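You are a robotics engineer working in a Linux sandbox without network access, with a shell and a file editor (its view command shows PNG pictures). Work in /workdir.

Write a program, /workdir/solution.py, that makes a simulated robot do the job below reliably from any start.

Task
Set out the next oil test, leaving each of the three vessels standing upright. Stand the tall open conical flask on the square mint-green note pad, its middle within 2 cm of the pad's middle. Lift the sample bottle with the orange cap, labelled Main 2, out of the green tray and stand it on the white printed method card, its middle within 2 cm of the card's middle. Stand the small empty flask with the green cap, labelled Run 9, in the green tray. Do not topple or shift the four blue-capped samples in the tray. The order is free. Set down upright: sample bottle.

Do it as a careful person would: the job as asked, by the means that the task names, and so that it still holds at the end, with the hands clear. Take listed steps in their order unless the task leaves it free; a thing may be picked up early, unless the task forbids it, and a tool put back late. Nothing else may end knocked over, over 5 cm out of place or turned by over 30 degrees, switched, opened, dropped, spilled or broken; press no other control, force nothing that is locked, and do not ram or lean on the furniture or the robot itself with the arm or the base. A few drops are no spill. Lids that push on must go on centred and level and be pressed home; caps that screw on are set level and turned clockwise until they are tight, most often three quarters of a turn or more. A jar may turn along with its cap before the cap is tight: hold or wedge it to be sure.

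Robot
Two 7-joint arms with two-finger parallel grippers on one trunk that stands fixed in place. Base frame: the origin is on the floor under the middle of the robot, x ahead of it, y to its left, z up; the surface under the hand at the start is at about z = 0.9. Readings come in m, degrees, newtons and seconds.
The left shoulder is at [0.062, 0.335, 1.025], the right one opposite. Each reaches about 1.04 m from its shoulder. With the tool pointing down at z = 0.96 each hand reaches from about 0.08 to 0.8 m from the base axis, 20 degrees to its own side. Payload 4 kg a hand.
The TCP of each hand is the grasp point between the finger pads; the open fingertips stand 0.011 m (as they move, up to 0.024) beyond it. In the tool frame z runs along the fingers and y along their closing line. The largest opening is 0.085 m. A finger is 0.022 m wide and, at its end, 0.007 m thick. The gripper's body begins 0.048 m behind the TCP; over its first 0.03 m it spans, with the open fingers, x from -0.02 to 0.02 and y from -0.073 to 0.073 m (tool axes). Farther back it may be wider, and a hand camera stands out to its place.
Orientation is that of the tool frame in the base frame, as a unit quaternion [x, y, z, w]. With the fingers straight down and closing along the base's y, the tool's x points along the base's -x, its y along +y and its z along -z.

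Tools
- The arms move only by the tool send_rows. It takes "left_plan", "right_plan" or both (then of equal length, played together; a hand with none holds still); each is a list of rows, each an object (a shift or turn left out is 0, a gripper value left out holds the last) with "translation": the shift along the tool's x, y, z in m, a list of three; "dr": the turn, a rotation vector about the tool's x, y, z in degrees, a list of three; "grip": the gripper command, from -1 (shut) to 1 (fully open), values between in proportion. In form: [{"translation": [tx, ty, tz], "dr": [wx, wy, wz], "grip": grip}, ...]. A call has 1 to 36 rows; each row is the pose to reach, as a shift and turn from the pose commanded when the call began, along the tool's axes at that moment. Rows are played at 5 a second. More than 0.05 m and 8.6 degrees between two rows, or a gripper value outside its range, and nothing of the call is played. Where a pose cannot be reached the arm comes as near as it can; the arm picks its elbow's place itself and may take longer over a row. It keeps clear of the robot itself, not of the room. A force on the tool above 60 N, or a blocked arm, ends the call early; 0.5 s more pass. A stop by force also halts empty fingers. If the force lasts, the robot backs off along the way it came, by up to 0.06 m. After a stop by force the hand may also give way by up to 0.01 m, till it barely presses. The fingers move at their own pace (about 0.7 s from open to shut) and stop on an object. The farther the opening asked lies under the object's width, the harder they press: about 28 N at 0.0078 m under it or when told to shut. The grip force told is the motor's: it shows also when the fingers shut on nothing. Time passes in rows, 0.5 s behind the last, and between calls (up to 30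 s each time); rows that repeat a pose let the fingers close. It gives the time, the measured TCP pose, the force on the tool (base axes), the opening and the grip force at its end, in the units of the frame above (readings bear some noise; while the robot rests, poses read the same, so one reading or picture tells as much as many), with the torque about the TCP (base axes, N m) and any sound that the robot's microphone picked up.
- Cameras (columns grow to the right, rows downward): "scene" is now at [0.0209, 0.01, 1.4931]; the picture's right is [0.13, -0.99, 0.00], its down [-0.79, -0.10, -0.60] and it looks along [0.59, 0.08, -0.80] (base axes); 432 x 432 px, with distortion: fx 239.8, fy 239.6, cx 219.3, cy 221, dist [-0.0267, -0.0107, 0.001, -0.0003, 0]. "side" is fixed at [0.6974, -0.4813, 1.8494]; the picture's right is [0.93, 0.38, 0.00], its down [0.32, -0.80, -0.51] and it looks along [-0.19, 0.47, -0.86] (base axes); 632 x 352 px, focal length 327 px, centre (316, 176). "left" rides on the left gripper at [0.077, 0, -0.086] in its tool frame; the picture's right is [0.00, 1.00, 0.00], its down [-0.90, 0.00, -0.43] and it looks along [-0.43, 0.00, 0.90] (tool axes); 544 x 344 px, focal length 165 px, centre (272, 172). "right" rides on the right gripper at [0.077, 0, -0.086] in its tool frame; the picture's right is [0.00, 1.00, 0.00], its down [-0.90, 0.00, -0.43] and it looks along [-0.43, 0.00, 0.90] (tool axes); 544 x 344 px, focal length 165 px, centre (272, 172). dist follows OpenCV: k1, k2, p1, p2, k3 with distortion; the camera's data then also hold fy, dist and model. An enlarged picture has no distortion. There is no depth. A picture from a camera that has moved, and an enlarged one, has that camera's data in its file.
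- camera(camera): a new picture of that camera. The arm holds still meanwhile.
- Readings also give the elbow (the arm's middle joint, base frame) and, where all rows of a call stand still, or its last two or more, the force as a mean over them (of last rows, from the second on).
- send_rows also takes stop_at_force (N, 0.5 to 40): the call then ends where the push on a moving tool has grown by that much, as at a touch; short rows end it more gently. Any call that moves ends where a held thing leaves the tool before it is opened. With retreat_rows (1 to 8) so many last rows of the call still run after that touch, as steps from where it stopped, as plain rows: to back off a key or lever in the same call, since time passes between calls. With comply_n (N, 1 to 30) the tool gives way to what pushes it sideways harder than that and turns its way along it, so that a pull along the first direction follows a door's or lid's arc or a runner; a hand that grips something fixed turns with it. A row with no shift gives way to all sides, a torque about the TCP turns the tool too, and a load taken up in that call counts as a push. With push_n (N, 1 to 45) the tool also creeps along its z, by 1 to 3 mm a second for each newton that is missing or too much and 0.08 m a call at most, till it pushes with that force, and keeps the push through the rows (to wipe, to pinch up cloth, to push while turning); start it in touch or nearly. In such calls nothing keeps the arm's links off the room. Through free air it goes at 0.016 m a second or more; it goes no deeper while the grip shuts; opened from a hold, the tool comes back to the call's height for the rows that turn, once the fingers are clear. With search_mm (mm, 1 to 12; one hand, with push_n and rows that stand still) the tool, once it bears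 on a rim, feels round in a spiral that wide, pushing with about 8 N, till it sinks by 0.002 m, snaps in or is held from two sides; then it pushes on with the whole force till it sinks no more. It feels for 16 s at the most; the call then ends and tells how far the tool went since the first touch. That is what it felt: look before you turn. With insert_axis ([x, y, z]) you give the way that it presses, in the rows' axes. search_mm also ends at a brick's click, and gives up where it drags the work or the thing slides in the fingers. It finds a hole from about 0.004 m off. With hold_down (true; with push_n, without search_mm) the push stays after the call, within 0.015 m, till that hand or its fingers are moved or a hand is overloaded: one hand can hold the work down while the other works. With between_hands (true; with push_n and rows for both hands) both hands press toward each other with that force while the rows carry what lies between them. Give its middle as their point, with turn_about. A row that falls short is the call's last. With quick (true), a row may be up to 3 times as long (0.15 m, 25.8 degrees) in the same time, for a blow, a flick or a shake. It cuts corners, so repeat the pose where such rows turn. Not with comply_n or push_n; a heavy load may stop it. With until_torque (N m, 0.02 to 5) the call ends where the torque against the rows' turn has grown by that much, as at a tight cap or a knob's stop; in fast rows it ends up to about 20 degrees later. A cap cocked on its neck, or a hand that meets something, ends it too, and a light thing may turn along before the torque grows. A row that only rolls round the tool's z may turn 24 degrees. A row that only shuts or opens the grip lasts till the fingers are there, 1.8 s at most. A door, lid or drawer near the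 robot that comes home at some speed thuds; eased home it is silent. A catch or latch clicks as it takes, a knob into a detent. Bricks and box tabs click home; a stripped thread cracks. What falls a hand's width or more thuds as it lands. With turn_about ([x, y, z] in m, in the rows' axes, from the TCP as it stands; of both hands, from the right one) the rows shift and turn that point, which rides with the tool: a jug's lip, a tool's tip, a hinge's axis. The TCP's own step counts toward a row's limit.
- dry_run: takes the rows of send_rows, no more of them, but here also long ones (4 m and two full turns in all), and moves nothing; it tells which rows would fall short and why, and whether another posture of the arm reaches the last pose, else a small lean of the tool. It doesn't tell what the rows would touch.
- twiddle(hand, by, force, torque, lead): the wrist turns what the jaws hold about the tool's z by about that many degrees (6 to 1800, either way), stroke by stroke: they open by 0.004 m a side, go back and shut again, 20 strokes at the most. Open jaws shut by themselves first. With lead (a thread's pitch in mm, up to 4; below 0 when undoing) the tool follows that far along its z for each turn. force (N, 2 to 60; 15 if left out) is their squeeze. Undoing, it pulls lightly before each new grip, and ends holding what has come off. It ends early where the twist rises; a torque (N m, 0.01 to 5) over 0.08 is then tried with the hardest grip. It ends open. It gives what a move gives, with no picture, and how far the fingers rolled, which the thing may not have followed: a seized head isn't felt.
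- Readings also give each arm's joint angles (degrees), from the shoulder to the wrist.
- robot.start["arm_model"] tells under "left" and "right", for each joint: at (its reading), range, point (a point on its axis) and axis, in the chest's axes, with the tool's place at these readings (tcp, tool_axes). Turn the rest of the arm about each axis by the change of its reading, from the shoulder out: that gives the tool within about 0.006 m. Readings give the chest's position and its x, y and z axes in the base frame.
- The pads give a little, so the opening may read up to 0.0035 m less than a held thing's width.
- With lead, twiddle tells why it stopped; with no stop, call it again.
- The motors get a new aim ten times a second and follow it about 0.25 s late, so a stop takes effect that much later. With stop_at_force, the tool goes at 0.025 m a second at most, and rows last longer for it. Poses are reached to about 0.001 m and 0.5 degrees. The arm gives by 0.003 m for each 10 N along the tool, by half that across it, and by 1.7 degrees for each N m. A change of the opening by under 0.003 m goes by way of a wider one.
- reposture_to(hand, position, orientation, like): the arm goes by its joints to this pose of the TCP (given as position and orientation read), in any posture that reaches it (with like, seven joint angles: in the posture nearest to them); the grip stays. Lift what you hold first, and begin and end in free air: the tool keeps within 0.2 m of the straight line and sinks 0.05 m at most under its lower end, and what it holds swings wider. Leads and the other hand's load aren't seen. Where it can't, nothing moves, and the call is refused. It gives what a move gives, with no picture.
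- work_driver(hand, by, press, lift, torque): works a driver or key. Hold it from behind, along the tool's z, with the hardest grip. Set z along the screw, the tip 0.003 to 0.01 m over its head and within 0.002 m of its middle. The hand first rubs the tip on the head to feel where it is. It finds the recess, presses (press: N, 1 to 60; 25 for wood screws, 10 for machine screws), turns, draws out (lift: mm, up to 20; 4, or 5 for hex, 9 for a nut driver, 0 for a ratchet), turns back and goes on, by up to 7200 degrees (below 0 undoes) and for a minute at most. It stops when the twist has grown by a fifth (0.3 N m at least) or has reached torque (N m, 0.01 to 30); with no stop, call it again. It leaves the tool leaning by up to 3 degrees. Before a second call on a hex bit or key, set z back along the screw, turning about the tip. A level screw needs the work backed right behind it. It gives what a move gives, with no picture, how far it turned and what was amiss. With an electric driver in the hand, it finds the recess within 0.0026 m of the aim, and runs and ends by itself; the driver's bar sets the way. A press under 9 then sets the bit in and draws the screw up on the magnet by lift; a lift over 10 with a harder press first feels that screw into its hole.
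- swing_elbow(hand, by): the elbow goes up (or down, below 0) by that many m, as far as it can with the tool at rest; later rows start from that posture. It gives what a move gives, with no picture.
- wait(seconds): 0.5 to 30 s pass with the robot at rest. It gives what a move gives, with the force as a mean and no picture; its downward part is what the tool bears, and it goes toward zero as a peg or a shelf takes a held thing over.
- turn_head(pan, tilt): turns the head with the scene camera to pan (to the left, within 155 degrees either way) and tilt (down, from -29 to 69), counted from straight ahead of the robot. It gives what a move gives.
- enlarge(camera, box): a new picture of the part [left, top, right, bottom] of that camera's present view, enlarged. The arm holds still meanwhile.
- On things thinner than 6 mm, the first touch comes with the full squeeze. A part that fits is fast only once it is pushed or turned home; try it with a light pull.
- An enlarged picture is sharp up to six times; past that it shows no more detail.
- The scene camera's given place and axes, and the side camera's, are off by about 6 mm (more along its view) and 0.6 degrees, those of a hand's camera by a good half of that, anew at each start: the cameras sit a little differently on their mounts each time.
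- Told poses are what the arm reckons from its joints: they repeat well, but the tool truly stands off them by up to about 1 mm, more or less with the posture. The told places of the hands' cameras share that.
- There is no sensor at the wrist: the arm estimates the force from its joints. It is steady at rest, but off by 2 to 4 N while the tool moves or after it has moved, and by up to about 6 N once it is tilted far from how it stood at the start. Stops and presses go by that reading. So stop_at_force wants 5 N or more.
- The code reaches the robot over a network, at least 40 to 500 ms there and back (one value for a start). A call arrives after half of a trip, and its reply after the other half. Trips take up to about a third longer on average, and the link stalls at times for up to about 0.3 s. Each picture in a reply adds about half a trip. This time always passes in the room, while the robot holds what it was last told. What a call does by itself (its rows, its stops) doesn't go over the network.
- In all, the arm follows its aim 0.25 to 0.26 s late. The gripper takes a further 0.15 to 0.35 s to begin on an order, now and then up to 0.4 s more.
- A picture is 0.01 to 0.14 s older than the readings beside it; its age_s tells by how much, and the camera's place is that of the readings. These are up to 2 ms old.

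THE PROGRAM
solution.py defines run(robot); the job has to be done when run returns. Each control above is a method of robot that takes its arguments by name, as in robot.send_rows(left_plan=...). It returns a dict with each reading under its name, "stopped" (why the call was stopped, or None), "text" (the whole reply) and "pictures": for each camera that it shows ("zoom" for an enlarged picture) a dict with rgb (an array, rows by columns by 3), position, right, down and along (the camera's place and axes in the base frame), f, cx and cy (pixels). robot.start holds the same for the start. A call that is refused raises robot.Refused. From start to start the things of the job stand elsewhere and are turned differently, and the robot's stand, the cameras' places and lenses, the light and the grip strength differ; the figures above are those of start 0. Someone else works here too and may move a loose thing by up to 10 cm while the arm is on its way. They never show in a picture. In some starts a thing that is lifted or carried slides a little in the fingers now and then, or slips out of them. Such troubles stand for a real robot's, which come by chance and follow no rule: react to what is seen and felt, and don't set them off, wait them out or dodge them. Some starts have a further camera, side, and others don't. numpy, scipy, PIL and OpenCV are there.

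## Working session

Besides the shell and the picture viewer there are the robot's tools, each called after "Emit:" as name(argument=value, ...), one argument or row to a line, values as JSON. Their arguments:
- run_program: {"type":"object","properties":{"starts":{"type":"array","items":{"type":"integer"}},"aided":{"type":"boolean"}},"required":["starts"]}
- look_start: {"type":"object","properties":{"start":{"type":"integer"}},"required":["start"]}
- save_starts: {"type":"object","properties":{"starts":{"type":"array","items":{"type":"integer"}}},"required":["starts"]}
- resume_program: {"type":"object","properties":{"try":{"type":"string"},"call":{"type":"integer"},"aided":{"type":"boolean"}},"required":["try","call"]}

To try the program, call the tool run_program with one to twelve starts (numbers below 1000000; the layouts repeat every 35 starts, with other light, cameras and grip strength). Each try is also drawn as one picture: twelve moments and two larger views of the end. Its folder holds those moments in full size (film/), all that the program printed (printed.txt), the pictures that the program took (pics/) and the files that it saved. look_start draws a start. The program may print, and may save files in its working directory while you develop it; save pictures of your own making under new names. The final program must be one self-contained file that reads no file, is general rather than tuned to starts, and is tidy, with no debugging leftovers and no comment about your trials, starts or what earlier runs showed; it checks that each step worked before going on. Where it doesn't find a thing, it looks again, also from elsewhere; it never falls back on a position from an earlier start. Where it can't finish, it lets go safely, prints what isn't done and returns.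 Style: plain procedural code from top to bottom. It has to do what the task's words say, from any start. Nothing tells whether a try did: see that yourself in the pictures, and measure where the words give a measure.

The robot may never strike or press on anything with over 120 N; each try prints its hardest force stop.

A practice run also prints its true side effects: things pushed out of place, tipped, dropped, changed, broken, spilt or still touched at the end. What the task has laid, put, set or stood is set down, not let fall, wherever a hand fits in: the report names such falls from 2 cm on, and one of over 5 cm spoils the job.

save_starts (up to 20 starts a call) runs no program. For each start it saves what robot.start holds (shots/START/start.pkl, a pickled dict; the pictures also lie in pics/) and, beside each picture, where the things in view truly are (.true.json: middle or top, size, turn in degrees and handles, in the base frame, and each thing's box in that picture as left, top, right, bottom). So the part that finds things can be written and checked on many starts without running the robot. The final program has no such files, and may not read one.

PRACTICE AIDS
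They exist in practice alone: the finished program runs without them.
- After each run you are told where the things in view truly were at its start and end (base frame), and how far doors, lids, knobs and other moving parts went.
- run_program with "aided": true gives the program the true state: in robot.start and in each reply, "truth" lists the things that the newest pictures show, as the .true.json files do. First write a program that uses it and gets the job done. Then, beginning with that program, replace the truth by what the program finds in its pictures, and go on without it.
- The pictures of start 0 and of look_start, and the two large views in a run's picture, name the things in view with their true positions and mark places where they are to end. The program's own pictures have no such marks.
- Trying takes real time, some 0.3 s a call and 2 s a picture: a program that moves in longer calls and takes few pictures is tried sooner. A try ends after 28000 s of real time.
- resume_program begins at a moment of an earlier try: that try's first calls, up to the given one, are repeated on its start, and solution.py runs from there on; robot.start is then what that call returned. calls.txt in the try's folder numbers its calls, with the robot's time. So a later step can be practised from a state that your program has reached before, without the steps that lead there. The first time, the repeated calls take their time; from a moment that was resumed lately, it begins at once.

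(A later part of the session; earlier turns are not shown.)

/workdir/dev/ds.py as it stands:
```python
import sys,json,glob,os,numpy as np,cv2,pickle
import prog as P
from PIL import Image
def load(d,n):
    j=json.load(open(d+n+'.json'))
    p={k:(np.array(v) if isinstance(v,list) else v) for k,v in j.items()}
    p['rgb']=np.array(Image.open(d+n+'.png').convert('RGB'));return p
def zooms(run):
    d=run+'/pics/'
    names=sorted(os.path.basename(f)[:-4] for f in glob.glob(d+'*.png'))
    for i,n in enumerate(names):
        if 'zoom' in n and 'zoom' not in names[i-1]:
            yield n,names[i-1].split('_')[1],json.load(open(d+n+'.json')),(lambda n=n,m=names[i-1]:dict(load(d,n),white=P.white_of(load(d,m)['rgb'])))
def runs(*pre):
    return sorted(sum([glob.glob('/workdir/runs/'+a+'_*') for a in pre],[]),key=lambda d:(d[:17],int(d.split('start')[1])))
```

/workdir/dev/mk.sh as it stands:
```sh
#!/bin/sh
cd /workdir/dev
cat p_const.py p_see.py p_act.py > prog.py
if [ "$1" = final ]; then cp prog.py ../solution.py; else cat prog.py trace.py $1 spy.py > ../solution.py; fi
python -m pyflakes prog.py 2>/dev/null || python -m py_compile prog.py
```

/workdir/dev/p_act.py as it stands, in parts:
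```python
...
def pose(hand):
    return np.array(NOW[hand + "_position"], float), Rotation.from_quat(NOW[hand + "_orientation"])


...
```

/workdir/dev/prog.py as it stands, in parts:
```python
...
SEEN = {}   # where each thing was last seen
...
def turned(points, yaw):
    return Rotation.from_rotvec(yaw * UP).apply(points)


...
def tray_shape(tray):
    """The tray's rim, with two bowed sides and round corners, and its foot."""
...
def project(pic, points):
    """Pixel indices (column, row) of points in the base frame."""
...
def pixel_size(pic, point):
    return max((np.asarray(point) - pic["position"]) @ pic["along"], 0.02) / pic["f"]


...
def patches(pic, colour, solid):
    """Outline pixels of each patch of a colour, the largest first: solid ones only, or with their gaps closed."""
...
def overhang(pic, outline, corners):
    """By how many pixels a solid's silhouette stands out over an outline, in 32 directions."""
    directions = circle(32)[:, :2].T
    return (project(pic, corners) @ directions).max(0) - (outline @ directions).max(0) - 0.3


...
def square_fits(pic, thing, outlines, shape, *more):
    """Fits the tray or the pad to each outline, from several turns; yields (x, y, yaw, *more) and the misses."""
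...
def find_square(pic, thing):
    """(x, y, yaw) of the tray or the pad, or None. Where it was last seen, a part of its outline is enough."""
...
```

View /tmp/pd.png

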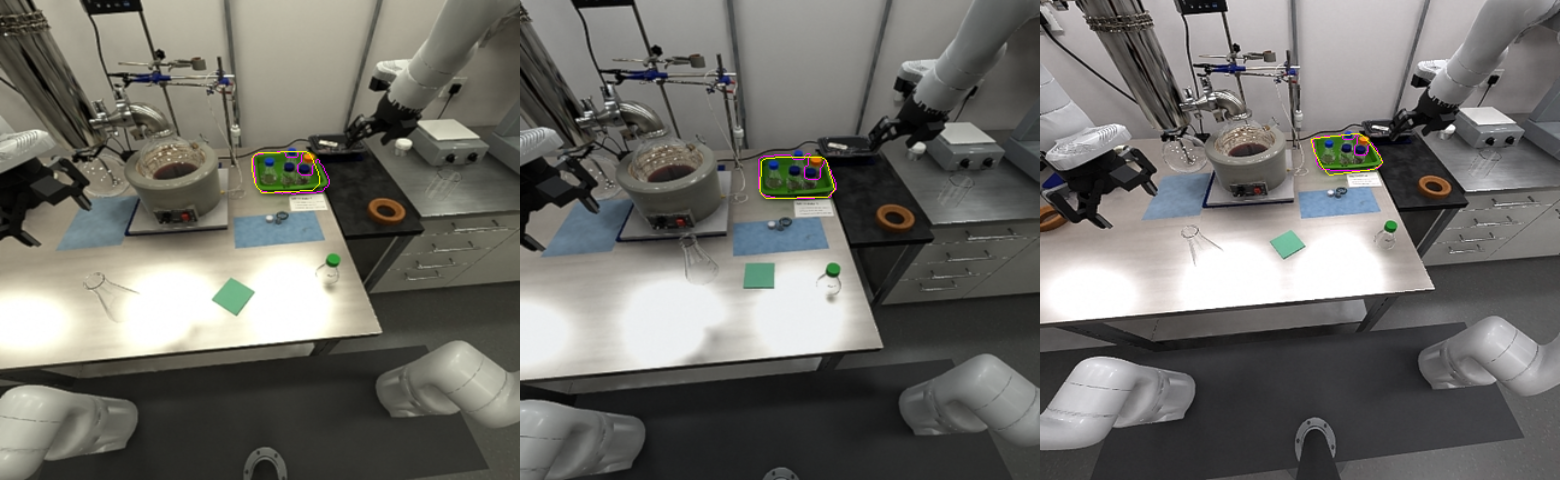

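```bash
cd /workdir/dev; ./mk.sh final; grep -n -i -E "truth|spy|trace|pickle|open\(|debug|_Off" ../solution.py; wc -l ../solution.py; cp ../solution.py final_v2.py; md5sum ../solution.py
```

```text
854 ../solution.py
89fa1aaeb3232ec087564084318d75c0  ../solution.py
```

Emit:
run_program(
  starts=[30,31,32,33,34],
)

```text
start 30: the program ran to its end; ended at 171 s after 218 calls; force stops 0; side effects: none; picture: runs/015_start30/film.png
truly, at the start (base frame, m): conical flask middle [0.361, 0.331, 0.972], turned -81.0 degrees; mint note pad middle [0.403, 0.113, 0.904], turned -158.0 degrees; sample bottle middle [0.862, -0.146, 0.942], turned -135.0 degrees; method card middle [0.686, -0.114, 0.9], turned -93.0 degrees; sample flask middle [0.38, -0.1, 0.945], turned -90.0 degrees; green tray top [0.855, -0.069, 0.903], turned -90.0 degrees; sample flask middle [0.829, 0.005, 0.949], turned -132.0 degrees; sample flask middle [0.893, -0.087, 0.949], turned -128.0 degrees; sample bottle middle [0.81, -0.064, 0.942], turned -128.0 degrees; sample bottle middle [0.792, -0.115, 0.942], turned -140.0 degrees; screw cap middle [0.38, -0.1, 0.985], turned -90.0 degrees; mantle heat switch middle [0.588, 0.276, 0.964], turned to -0.0 degrees (shut 0.0, open 24.0); stirrer dial middle [0.581, 0.331, 0.965], turned to 0.0 degrees (shut 0.0, open 270.0); steel elbow middle [0.726, 0.32, 1.216], turned -90.0 degrees; boiling flask middle [0.726, 0.287, 1.081], turned -90.0 degrees; big flange clamp middle [0.713, 0.362, 1.243], turned to -0.0 degrees (shut 0.0, open 60.0)
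truly, at the end (base frame, m): conical flask middle [0.403, 0.114, 0.98], turned -99.0 degrees; mint note pad middle [0.403, 0.113, 0.904], turned -158.0 degrees; sample bottle middle [0.686, -0.112, 0.939], turned -129.0 degrees; method card middle [0.687, -0.113, 0.9], turned -92.0 degrees; sample flask middle [0.908, -0.016, 0.949], turned -145.0 degrees; green tray top [0.855, -0.069, 0.903], turned -90.0 degrees; sample flask middle [0.829, 0.005, 0.949], turned -132.0 degrees; sample flask middle [0.893, -0.087, 0.949], turned -128.0 degrees; sample bottle middle [0.81, -0.064, 0.942], turned -128.0 degrees; sample bottle middle [0.792, -0.115, 0.942], turned -140.0 degrees; stirrer dial middle [0.581, 0.331, 0.965], turned to 0.0 degrees (shut 0.0, open 270.0); mantle heat switch middle [0.588, 0.276, 0.964], turned to -0.0 degrees (shut 0.0, open 24.0); lab beaker middle [0.68, -0.57, 0.947], turned -60.0 degrees; cork ring middle [0.6, -0.35, 0.915], turned -90.0 degrees; big flange clamp middle [0.713, 0.362, 1.243], turned to -0.0 degrees (shut 0.0, open 60.0); joint clamp lock screw middle [0.672, 0.487, 1.134], turned to 0.0 degrees (shut 0.0, open 180.0)
truly, parts that move: mantle heat switch turns from 0 (shut) to 24 (open) degrees: -0 at the start, -0 to -0 on the way, -0 at the end; stirrer dial turns from 0 (shut) to 270 (open) degrees: 0 at the start, 0 to 0 on the way, 0 at the end; big flange clamp turns from 0 (shut) to 60 (open) degrees: -0 at the start, -0 to -0 on the way, -0 at the end; joint clamp lock screw turns from 0 (shut) to 180 (open) degrees: 0 at the start, 0 to 0 on the way, 0 at the end
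All three vessels are set out.

start 31: the program ran to its end; ended at 258 s after 207 calls; force stops 0; side effects: none; picture: runs/015_start31/film.png
truly, at the start (base frame, m): conical flask middle [0.417, 0.291, 0.972], turned 60.0 degrees; mint note pad middle [0.275, -0.059, 0.904], turned -52.0 degrees; sample bottle middle [0.812, -0.246, 0.942], turned -135.0 degrees; method card middle [0.636, -0.213, 0.9], turned -93.0 degrees; sample flask middle [0.33, -0.2, 0.945], turned -90.0 degrees; green tray top [0.805, -0.169, 0.903], turned -90.0 degrees; sample flask middle [0.778, -0.095, 0.949], turned -132.0 degrees; sample flask middle [0.843, -0.187, 0.949], turned -128.0 degrees; sample bottle middle [0.76, -0.164, 0.942], turned -128.0 degrees; sample bottle middle [0.742, -0.215, 0.942], turned -140.0 degrees; screw cap middle [0.33, -0.2, 0.985], turned -90.0 degrees; mantle heat switch middle [0.538, 0.177, 0.964], turned to -0.0 degrees (shut 0.0, open 24.0); boiling flask middle [0.676, 0.188, 1.081], turned -90.0 degrees; stirrer dial middle [0.531, 0.232, 0.965], turned to 0.0 degrees (shut 0.0, open 270.0); steel elbow middle [0.676, 0.22, 1.216], turned -90.0 degrees; heating mantle middle [0.684, 0.205, 0.999], turned -90.0 degrees
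truly, at the end (base frame, m): conical flask middle [0.276, -0.061, 0.98], turned -2.0 degrees; mint note pad middle [0.275, -0.059, 0.904], turned -52.0 degrees; sample bottle middle [0.637, -0.211, 0.939], turned -130.0 degrees; method card middle [0.636, -0.214, 0.9], turned -93.0 degrees; sample flask middle [0.852, -0.113, 0.949], turned -150.0 degrees; green tray top [0.806, -0.169, 0.903], turned -90.0 degrees; sample flask middle [0.779, -0.095, 0.949], turned -132.0 degrees; sample flask middle [0.844, -0.187, 0.949], turned -128.0 degrees; sample bottle middle [0.761, -0.164, 0.942], turned -128.0 degrees; sample bottle middle [0.743, -0.215, 0.942], turned -140.0 degrees; stirrer dial middle [0.531, 0.232, 0.965], turned to 0.0 degrees (shut 0.0, open 270.0); joint clamp lock screw middle [0.622, 0.388, 1.134], turned to 0.0 degrees (shut 0.0, open 180.0); cork ring middle [0.55, -0.45, 0.915], turned -90.0 degrees; black joint clamp middle [0.63, 0.41, 1.133], turned to 0.0 degrees (shut 0.0, open 100.0); mantle heat switch middle [0.538, 0.177, 0.964], turned to -0.0 degrees (shut 0.0, open 24.0); big flange clamp middle [0.663, 0.262, 1.243], turned to -0.0 degrees (shut 0.0, open 60.0)
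truly, parts that move: mantle heat switch turns from 0 (shut) to 24 (open) degrees: -0 at the start, -0 to -0 on the way, -0 at the end; stirrer dial turns from 0 (shut) to 270 (open) degrees: 0 at the start, 0 to 0 on the way, 0 at the end; joint clamp lock screw turns from 0 (shut) to 180 (open) degrees: 0 at the start, 0 to 0 on the way, 0 at the end; black joint clamp turns from 0 (shut) to 100 (open) degrees: 0 at the start, 0 to 0 on the way, 0 at the end; big flange clamp turns from 0 (shut) to 60 (open) degrees: -0 at the start, -0 to -0 on the way, -0 at the end
All three vessels are set out.

start 32: the program ran to its end; ended at 242 s after 207 calls; force stops 0; side effects: none; picture: runs/015_start32/film.png
truly, at the start (base frame, m): conical flask middle [0.43, 0.159, 0.972], turned 172.0 degrees; mint note pad middle [0.319, -0.006, 0.904], turned 124.0 degrees; sample bottle middle [0.862, -0.196, 0.942], turned -135.0 degrees; method card middle [0.686, -0.164, 0.9], turned -93.0 degrees; sample flask middle [0.38, -0.15, 0.945], turned -90.0 degrees; green tray top [0.855, -0.119, 0.903], turned -90.0 degrees; sample flask middle [0.828, -0.045, 0.949], turned -132.0 degrees; sample flask middle [0.893, -0.137, 0.949], turned -128.0 degrees; sample bottle middle [0.81, -0.114, 0.942], turned -128.0 degrees; sample bottle middle [0.792, -0.165, 0.942], turned -140.0 degrees; screw cap middle [0.38, -0.15, 0.985], turned -90.0 degrees; blue shop towel middle [0.57, -0.043, 0.9], its own corners [[0.498, 0.09, 0.902], [0.506, -0.18, 0.9], [0.641, -0.176, 0.9], [0.633, 0.094, 0.9]], 100% lying open; steel hose barb middle [0.595, -0.049, 0.914], turned -90.0 degrees; cork ring middle [0.6, -0.4, 0.915], turned -90.0 degrees; mantle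 heat switch middle [0.588, 0.226, 0.964], turned to -0.0 degrees (shut 0.0, open 24.0); centring ring middle [0.623, -0.066, 0.905], turned -90.0 degrees
truly, at the end (base frame, m): conical flask middle [0.319, -0.006, 0.98], turned 145.0 degrees; mint note pad middle [0.319, -0.006, 0.904], turned 124.0 degrees; sample bottle middle [0.687, -0.162, 0.939], turned -130.0 degrees; method card middle [0.687, -0.163, 0.9], turned -93.0 degrees; sample flask middle [0.913, -0.067, 0.949], turned -142.0 degrees; green tray top [0.855, -0.119, 0.903], turned -90.0 degrees; sample flask middle [0.828, -0.045, 0.949], turned -132.0 degrees; sample flask middle [0.893, -0.137, 0.949], turned -128.0 degrees; sample bottle middle [0.81, -0.114, 0.942], turned -128.0 degrees; sample bottle middle [0.792, -0.165, 0.942], turned -140.0 degrees; stirrer dial middle [0.581, 0.281, 0.965], turned to 0.0 degrees (shut 0.0, open 270.0); mantle heat switch middle [0.588, 0.226, 0.964], turned to -0.0 degrees (shut 0.0, open 24.0); cork ring middle [0.6, -0.4, 0.915], turned -90.0 degrees; lab beaker middle [0.68, -0.62, 0.947], turned -60.0 degrees; big flange clamp middle [0.713, 0.312, 1.243], turned to -0.0 degrees (shut 0.0, open 60.0); black joint clamp middle [0.68, 0.46, 1.133], turned to 0.0 degrees (shut 0.0, open 100.0)
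truly, parts that move: mantle heat switch turns from 0 (shut) to 24 (open) degrees: -0 at the start, -0 to -0 on the way, -0 at the end; stirrer dial turns from 0 (shut) to 270 (open) degrees: 0 at the start, 0 to 0 on the way, 0 at the end; joint clamp lock screw turns from 0 (shut) to 180 (open) degrees: 0 at the start, 0 to 0 on the way, 0 at the end; big flange clamp turns from 0 (shut) to 60 (open) degrees: -0 at the start, -0 to -0 on the way, -0 at the end; black joint clamp turns from 0 (shut) to 100 (open) degrees: 0 at the start, 0 to 0 on the way, 0 at the end
All three vessels are set out.

start 33: the program ran to its end; ended at 176 s after 210 calls; force stops 0; side effects: none; picture: runs/015_start33/film.png
truly, at the start (base frame, m): conical flask middle [0.269, 0.206, 0.972], turned 108.0 degrees; mint note pad middle [0.388, 0.094, 0.904], turned 86.0 degrees; sample bottle middle [0.812, -0.196, 0.942], turned -135.0 degrees; method card middle [0.636, -0.163, 0.9], turned -93.0 degrees; sample flask middle [0.33, -0.15, 0.945], turned -90.0 degrees; green tray top [0.805, -0.119, 0.903], turned -90.0 degrees; sample flask middle [0.778, -0.045, 0.949], turned -132.0 degrees; sample flask middle [0.843, -0.137, 0.949], turned -128.0 degrees; sample bottle middle [0.76, -0.114, 0.942], turned -128.0 degrees; sample bottle middle [0.742, -0.165, 0.942], turned -140.0 degrees; screw cap middle [0.33, -0.15, 0.985], turned -90.0 degrees; mantle heat switch middle [0.538, 0.227, 0.964], turned to -0.0 degrees (shut 0.0, open 24.0); stirrer dial middle [0.531, 0.282, 0.965], turned to 0.0 degrees (shut 0.0, open 270.0); steel elbow middle [0.676, 0.27, 1.216], turned -90.0 degrees; blue shop towel middle [0.52, -0.043, 0.9], its own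 corners [[0.448, 0.09, 0.902], [0.456, -0.18, 0.9], [0.591, -0.176, 0.9], [0.583, 0.094, 0.9]], 100% lying open; boiling flask middle [0.676, 0.238, 1.081], turned -90.0 degrees
truly, at the end (base frame, m): conical flask middle [0.388, 0.095, 0.98], turned 82.0 degrees; mint note pad middle [0.388, 0.094, 0.904], turned 86.0 degrees; sample bottle middle [0.638, -0.163, 0.939], turned -129.0 degrees; method card middle [0.636, -0.164, 0.9], turned -92.0 degrees; sample flask middle [0.857, -0.063, 0.949], turned -146.0 degrees; green tray top [0.805, -0.119, 0.903], turned -90.0 degrees; sample flask middle [0.778, -0.045, 0.949], turned -132.0 degrees; sample flask middle [0.843, -0.137, 0.949], turned -128.0 degrees; sample bottle middle [0.76, -0.114, 0.942], turned -128.0 degrees; sample bottle middle [0.742, -0.165, 0.942], turned -140.0 degrees; stirrer dial middle [0.531, 0.282, 0.965], turned to 0.0 degrees (shut 0.0, open 270.0); mantle heat switch middle [0.538, 0.227, 0.964], turned to -0.0 degrees (shut 0.0, open 24.0); cork ring middle [0.55, -0.4, 0.915], turned -90.0 degrees; big flange clamp middle [0.663, 0.312, 1.243], turned to -0.0 degrees (shut 0.0, open 60.0); black joint clamp middle [0.63, 0.46, 1.133], turned to 0.0 degrees (shut 0.0, open 100.0); lab beaker middle [0.63, -0.62, 0.947], turned -60.0 degrees
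truly, parts that move: mantle heat switch turns from 0 (shut) to 24 (open) degrees: -0 at the start, -0 to -0 on the way, -0 at the end; stirrer dial turns from 0 (shut) to 270 (open) degrees: 0 at the start, 0 to 0 on the way, 0 at the end; joint clamp lock screw turns from 0 (shut) to 180 (open) degrees: 0 at the start, 0 to 0 on the way, 0 at the end; big flange clamp turns from 0 (shut) to 60 (open) degrees: -0 at the start, -0 to -0 on the way, -0 at the end; black joint clamp turns from 0 (shut) to 100 (open) degrees: 0 at the start, 0 to 0 on the way, 0 at the end
All three vessels are set out.

start 34: the program ran to its end; ended at 1002 s after 1019 calls; force stops 0; side effects: none; picture: runs/015_start34/film.png
truly, at the start (base frame, m): conical flask middle [0.314, 0.159, 0.972], turned 89.0 degrees; mint note pad middle [0.422, 0.092, 0.904], turned -158.0 degrees; sample bottle middle [0.862, -0.096, 0.942], turned -135.0 degrees; method card middle [0.686, -0.063, 0.9], turned -93.0 degrees; sample flask middle [0.38, -0.05, 0.945], turned -90.0 degrees; green tray top [0.855, -0.019, 0.903], turned -90.0 degrees; sample flask middle [0.828, 0.055, 0.949], turned -132.0 degrees; sample flask middle [0.893, -0.037, 0.949], turned -128.0 degrees; sample bottle middle [0.81, -0.014, 0.942], turned -128.0 degrees; sample bottle middle [0.792, -0.065, 0.942], turned -140.0 degrees; screw cap middle [0.38, -0.05, 0.985], turned -90.0 degrees; cork ring middle [0.6, -0.3, 0.915], turned -90.0 degrees; blue shop towel middle [0.57, 0.057, 0.9], its own corners [[0.498, 0.19, 0.902], [0.506, -0.08, 0.9], [0.641, -0.076, 0.9], [0.633, 0.194, 0.9]], 100% lying open; steel hose barb middle [0.595, 0.051, 0.914], turned -90.0 degrees; mantle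 heat switch middle [0.588, 0.327, 0.964], turned to -0.0 degrees (shut 0.0, open 24.0); white blanking plug middle [0.607, 0.078, 0.911], turned -90.0 degrees
truly, at the end (base frame, m): conical flask middle [0.421, 0.091, 0.98], turned 90.0 degrees; mint note pad middle [0.422, 0.092, 0.904], turned -158.0 degrees; sample bottle middle [0.862, -0.096, 0.942], turned -135.0 degrees; method card middle [0.686, -0.063, 0.9], turned -93.0 degrees; sample flask middle [0.375, -0.043, 0.945], turned 150.0 degrees; green tray top [0.855, -0.019, 0.903], turned -90.0 degrees; sample flask middle [0.828, 0.055, 0.949], turned -132.0 degrees; sample flask middle [0.893, -0.037, 0.949], turned -128.0 degrees; sample bottle middle [0.81, -0.014, 0.942], turned -128.0 degrees; sample bottle middle [0.792, -0.065, 0.942], turned -140.0 degrees; mantle heat switch middle [0.588, 0.327, 0.964], turned to -0.0 degrees (shut 0.0, open 24.0); stirrer dial middle [0.581, 0.382, 0.965], turned to 0.0 degrees (shut 0.0, open 270.0); lab beaker middle [0.68, -0.52, 0.947], turned -60.0 degrees; cork ring middle [0.6, -0.3, 0.915], turned -90.0 degrees; screw cap middle [0.375, -0.043, 0.985], turned 150.0 degrees; steel elbow middle [0.726, 0.37, 1.216], turned -90.0 degrees
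truly, parts that move: mantle heat switch turns from 0 (shut) to 24 (open) degrees: -0 at the start, -0 to -0 on the way, -0 at the end; stirrer dial turns from 0 (shut) to 270 (open) degrees: 0 at the start, 0 to 0 on the way, 0 at the end; big flange clamp turns from 0 (shut) to 60 (open) degrees: -0 at the start, -0 to -0 on the way, -0 at the end
sample bottle: the card is not to be seen
sample bottle: the card is not to be seen
sample bottle: the card is not to be seen
sample bottle: the card is not to be seen
sample bottle: the card is not to be seen
sample bottle: the card is not to be seen
sample bottle: the card is not to be seen
small flask: the tray is no longer where it was
small flask: the tray is no longer where it was
small flask: the tray is no longer where it was
small flask: the tray is no longer where it was
small flask: the tray is no longer where it was
small flask: the tray is no longer where it was
small flask: the tray is no longer where it was
small flask: the tray is no longer where it was
small flask: the tray is no longer where it was
small flask: the tray is no longer where it was
small flask: the tray is no longer where it was
small flask: the tray is no longer where it was
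sample bottle: the card is not to be seen
sample bottle: the card is not to be seen
sample bottle: the card is not to be seen
sample bottle: the card is not to be seen
sample bottle: the card is not to be seen
sample bottle: the card is not to be seen
sample bottle: the card is not to be seen
Not done: the small flask does not stand at the tray.
Not done: the sample bottle does not stand at the card.
```

```bash
cd /workdir/dev; cat > /tmp/s34.py <<'E'
import sys; sys.path.insert(0,'/workdir/dev')
from ds import *
run='/workdir/runs/015_start34'
Z=list(zooms(run));ims=[]
for name,c,j,get in Z[:20]:
    p=get();print(name,c,np.round(p['position'],3),round(p['f']),p['rgb'].shape)
    im=p['rgb'].copy()
    cs=P.turned(np.array([[1,1,0],[1,-1,0],[-1,-1,0],[-1,1,0]])*[.0625,.044,0],np.radians(-93))+[.686,-.063,.9]
    cv2.polylines(im,[np.int32(P.project(p,cs))],True,(255,0,0),1)
    im=cv2.resize(im,(380,340));cv2.putText(im,name,(5,20),0,.6,(255,255,0),2);ims.append(im)
Image.fromarray(np.vstack([np.hstack(ims[i:i+4]) for i in range(4,20,4)])).save('/tmp/s34.png')
E
python /tmp/s34.py
```

```text
009_zoom scene [ 0.026 -0.007  1.5  ] 191 (432, 432, 3)
011_zoom scene [ 0.026 -0.007  1.5  ] 979 (432, 432, 3)
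014_zoom right [ 0.754 -0.056  1.272] 204 (344, 544, 3)
016_zoom right [ 0.754 -0.057  1.273] 294 (344, 544, 3)
018_zoom right [ 0.754 -0.057  1.273] 204 (344, 544, 3)
020_zoom right [ 0.754 -0.057  1.274] 298 (344, 544, 3)
022_zoom right [ 0.754 -0.057  1.273] 379 (344, 544, 3)
026_zoom right [ 0.574 -0.254  1.27 ] 323 (344, 544, 3)
029_zoom right [ 0.335 -0.263  1.272] 330 (344, 544, 3)
033_zoom right [ 0.754 -0.248  1.267] 318 (344, 544, 3)
035_zoom right [ 0.754 -0.249  1.267] 693 (344, 544, 3)
038_zoom right [ 0.387 -0.11   1.269] 321 (344, 544, 3)
042_zoom right [ 0.464 -0.404  1.271] 323 (344, 544, 3)
044_zoom right [ 0.464 -0.404  1.271] 710 (344, 544, 3)
046_zoom right [ 0.464 -0.404  1.271] 710 (344, 544, 3)
053_zoom right [ 0.341 -0.277  1.271] 321 (344, 544, 3)
057_zoom right [ 0.756 -0.265  1.27 ] 327 (344, 544, 3)
059_zoom right [ 0.756 -0.265  1.27 ] 720 (344, 544, 3)
061_zoom right [ 0.756 -0.265  1.27 ] 720 (344, 544, 3)
065_zoom right [ 0.399 -0.12   1.27 ] 328 (344, 544, 3)
```

View /tmp/s34.png

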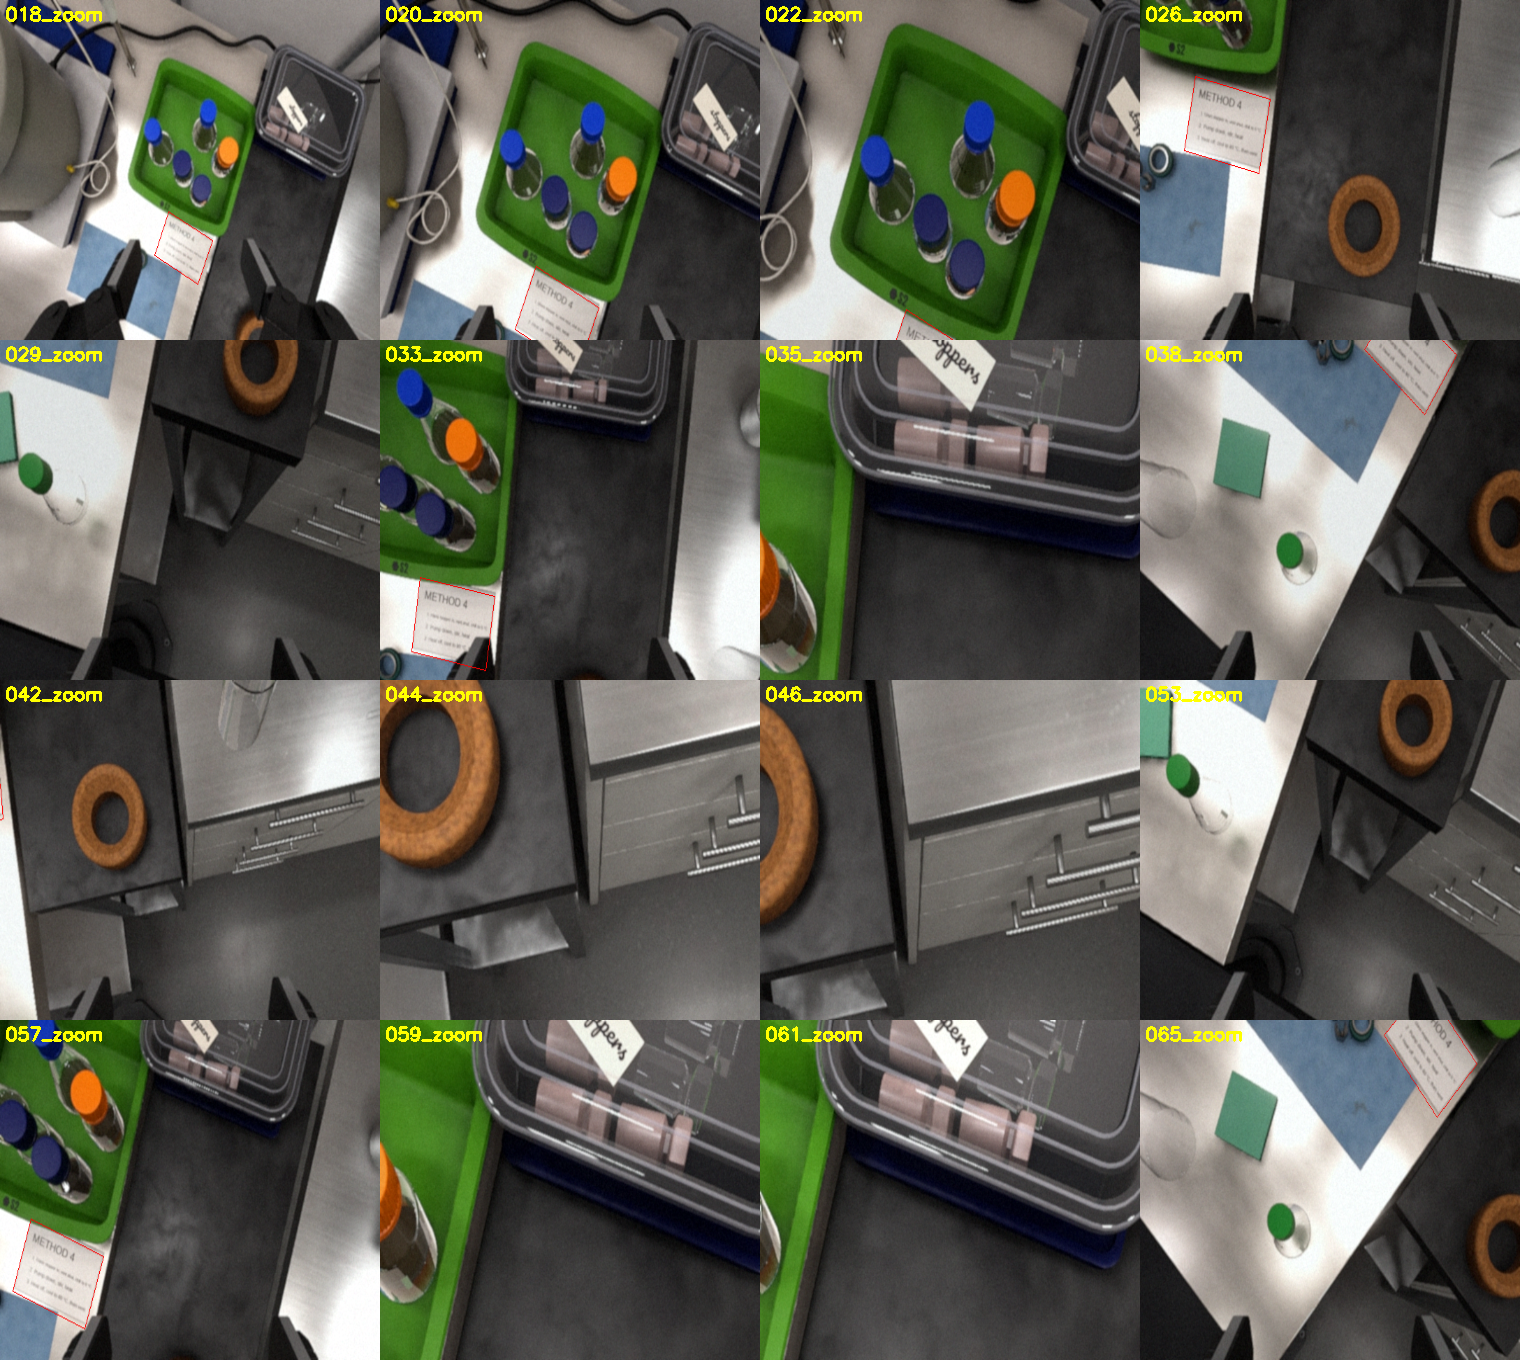

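View /workdir/runs/015_start34/film.png

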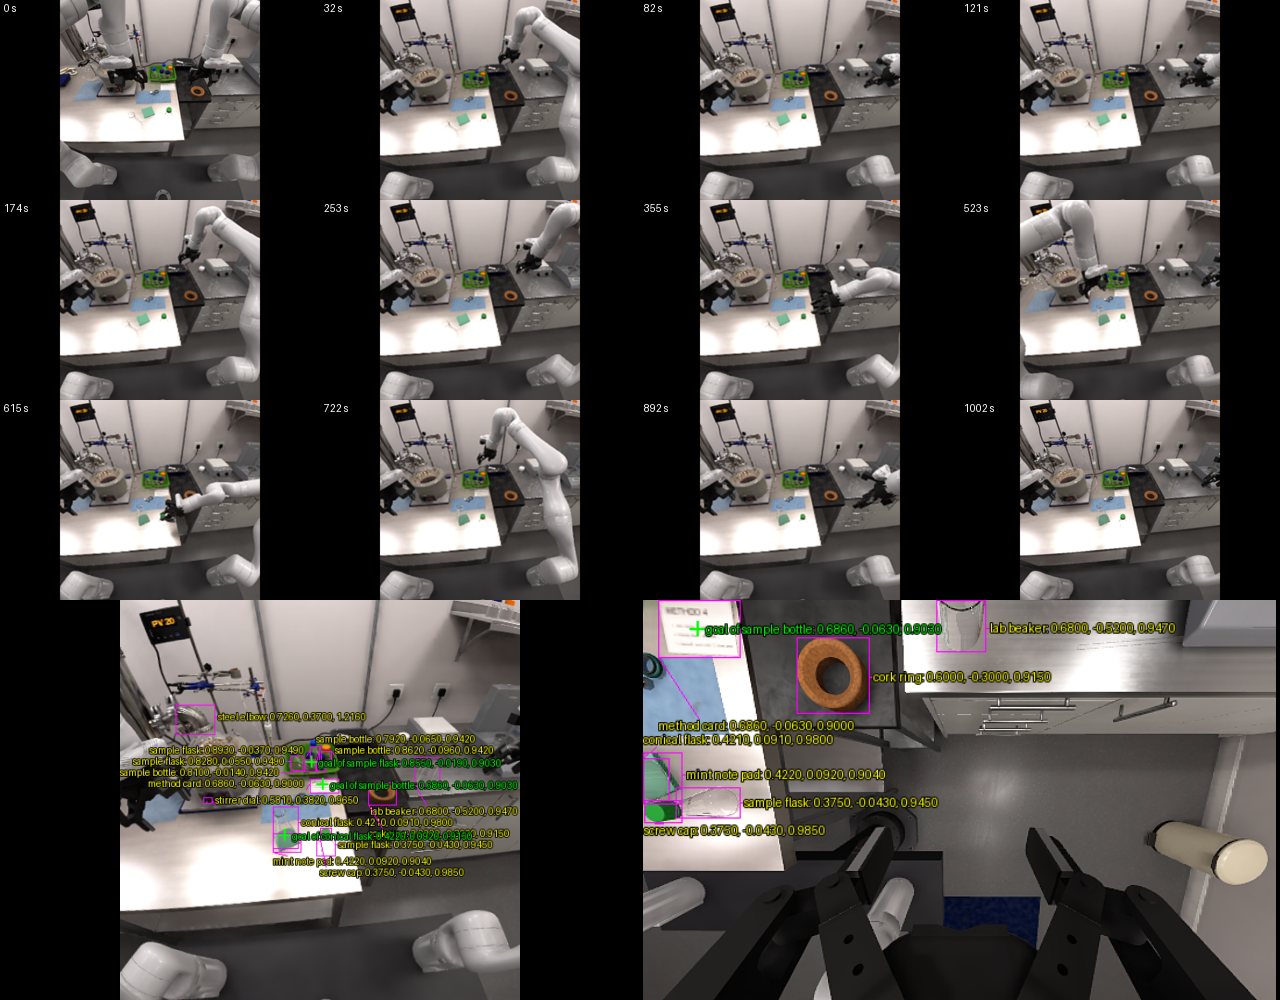

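```bash
cd /workdir/dev; cat > /tmp/s34.py <<'E'
import sys; sys.path.insert(0,'/workdir/dev')
from ds import *
run='/workdir/runs/015_start34'
Z=list(zooms(run));ims=[];n=0
tray=np.array([.855,-.019,0.0])
for k,(name,c,j,get) in enumerate(Z):
    if c=='right' and j['position'][0]>0.85 and j['position'][2]<1.25 and j['f']<400:
        p=get();O=P.patches(p,'tray',False)
        P.SEEN['tray']=tray
        print(name,np.round(p['position'],3),np.round(p['along'],2),round(p['f']),P.find_square(p,'tray'))
        im=p['rgb'].copy()
        for o in O[:3]:
            im[o[:,1],o[:,0]]=(255,0,255)
            cs=P.tray_shape(tray)
            print('   known',np.round(np.percentile(np.abs(P.overhang(p,o,cs)),[10,30,50,70])*P.pixel_size(p,cs.mean(0))*1e3,1))
        for v,m in P.square_fits(p,'tray',O[:3],P.tray_shape): print('   fit',v.round(3),np.round(np.percentile(m,[30,50,70,90])*1e3,1))
        cv2.polylines(im,[cv2.convexHull(np.int32(P.project(p,P.tray_shape(tray))))],True,(255,255,0),1)
        ims.append(im);n+=1
        if n==4: break
Image.fromarray(np.vstack([np.hstack(ims[:2]),np.hstack(ims[2:4])])).save('/tmp/s34.png')
import json,glob
for s in range(20):
    T=json.load(open(glob.glob(f'/workdir/shots/{s}/pics/*scene.true.json')[0]));T=T if isinstance(T,list) else T['things']
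    c=[t['centre'] for t in T if t['name']=='method card']
    print(s,np.round(np.array(c[0][:2])-[.636,-.214],2) if c else None,end='; ')
E
python /tmp/s34.py
```

```text
297_zoom [0.891 0.028 1.184] [ 0.39  0.17 -0.9 ] 268 None
   known [ 45.4  61.7 129.7 178.1]
   known [  1.9  36.  103.6 246.4]
   known [ 10.8  56.1 128.2 238.6]
   fit [ 1.007  0.078 -0.311] [ 20.9  92.7 130.9 154.7]
   fit [ 1.079 -0.04   2.976] [  7.   71.5 102.2 145.2]
   fit [ 0.908  0.165 -0.416] [  6.9 107.4 146.2 175.6]
343_zoom [0.89  0.029 1.183] [ 0.38  0.17 -0.91] 269 None
   known [ 46.7  67.5 130.2 169.8]
   known [  2.1  29.5  93.4 234.2]
   known [  9.1  50.8 133.4 241.9]
   fit [1.006 0.056 0.932] [ 14.9  92.  134.  157.7]
   fit [ 1.077 -0.046  1.425] [  8.1  55.6  96.9 144.1]
   fit [0.905 0.163 2.728] [  8.  109.3 148.3 178.2]
387_zoom [0.889 0.03  1.183] [ 0.38  0.16 -0.91] 272 None
   known [ 44.2  66.  129.5 164.7]
   known [  2.1  28.8  91.7 229.9]
   known [  8.1  50.7 135.8 243.2]
   fit [0.967 0.115 1.731] [ 13.2  93.4 132.4 157.7]
   fit [ 1.072 -0.041 -0.169] [  8.   62.3  97.  139.8]
   fit [0.903 0.162 2.724] [  8.5 110.1 148.6 179.1]
431_zoom [0.887 0.028 1.184] [ 0.38  0.17 -0.91] 273 None
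   known [  2.   28.5  91.4 229. ]
   known [ 52.   69.4 128.9 162. ]
   known [  7.2  51.6 137.5 244.8]
   fit [ 1.071 -0.04  -0.166] [  8.   62.8  96.7 139.1]
   fit [1.003 0.051 2.365] [ 18.8  91.  132.4 155.9]
   fit [0.899 0.165 2.753] [ 10.4 106.7 147.5 177.1]
0 [0. 0.]; 1 [0. 0.]; 2 [0. 0.]; 3 [0. 0.]; 4 [0. 0.]; 5 [0.1 0. ]; 6 [0.   0.05]; 7 [ 0.  -0.1]; 8 [ 0.05 -0.05]; 9 [0. 0.]; 10 [ 0.  -0.1]; 11 [0. 0.]; 12 [0. 0.]; 13 [0. 0.]; 14 [0.05 0.05]; 15 [0. 0.]; 16 [0.05 0.05]; 17 [0.05 0.  ]; 18 [0. 0.]; 19 [0. 0.]; 
```

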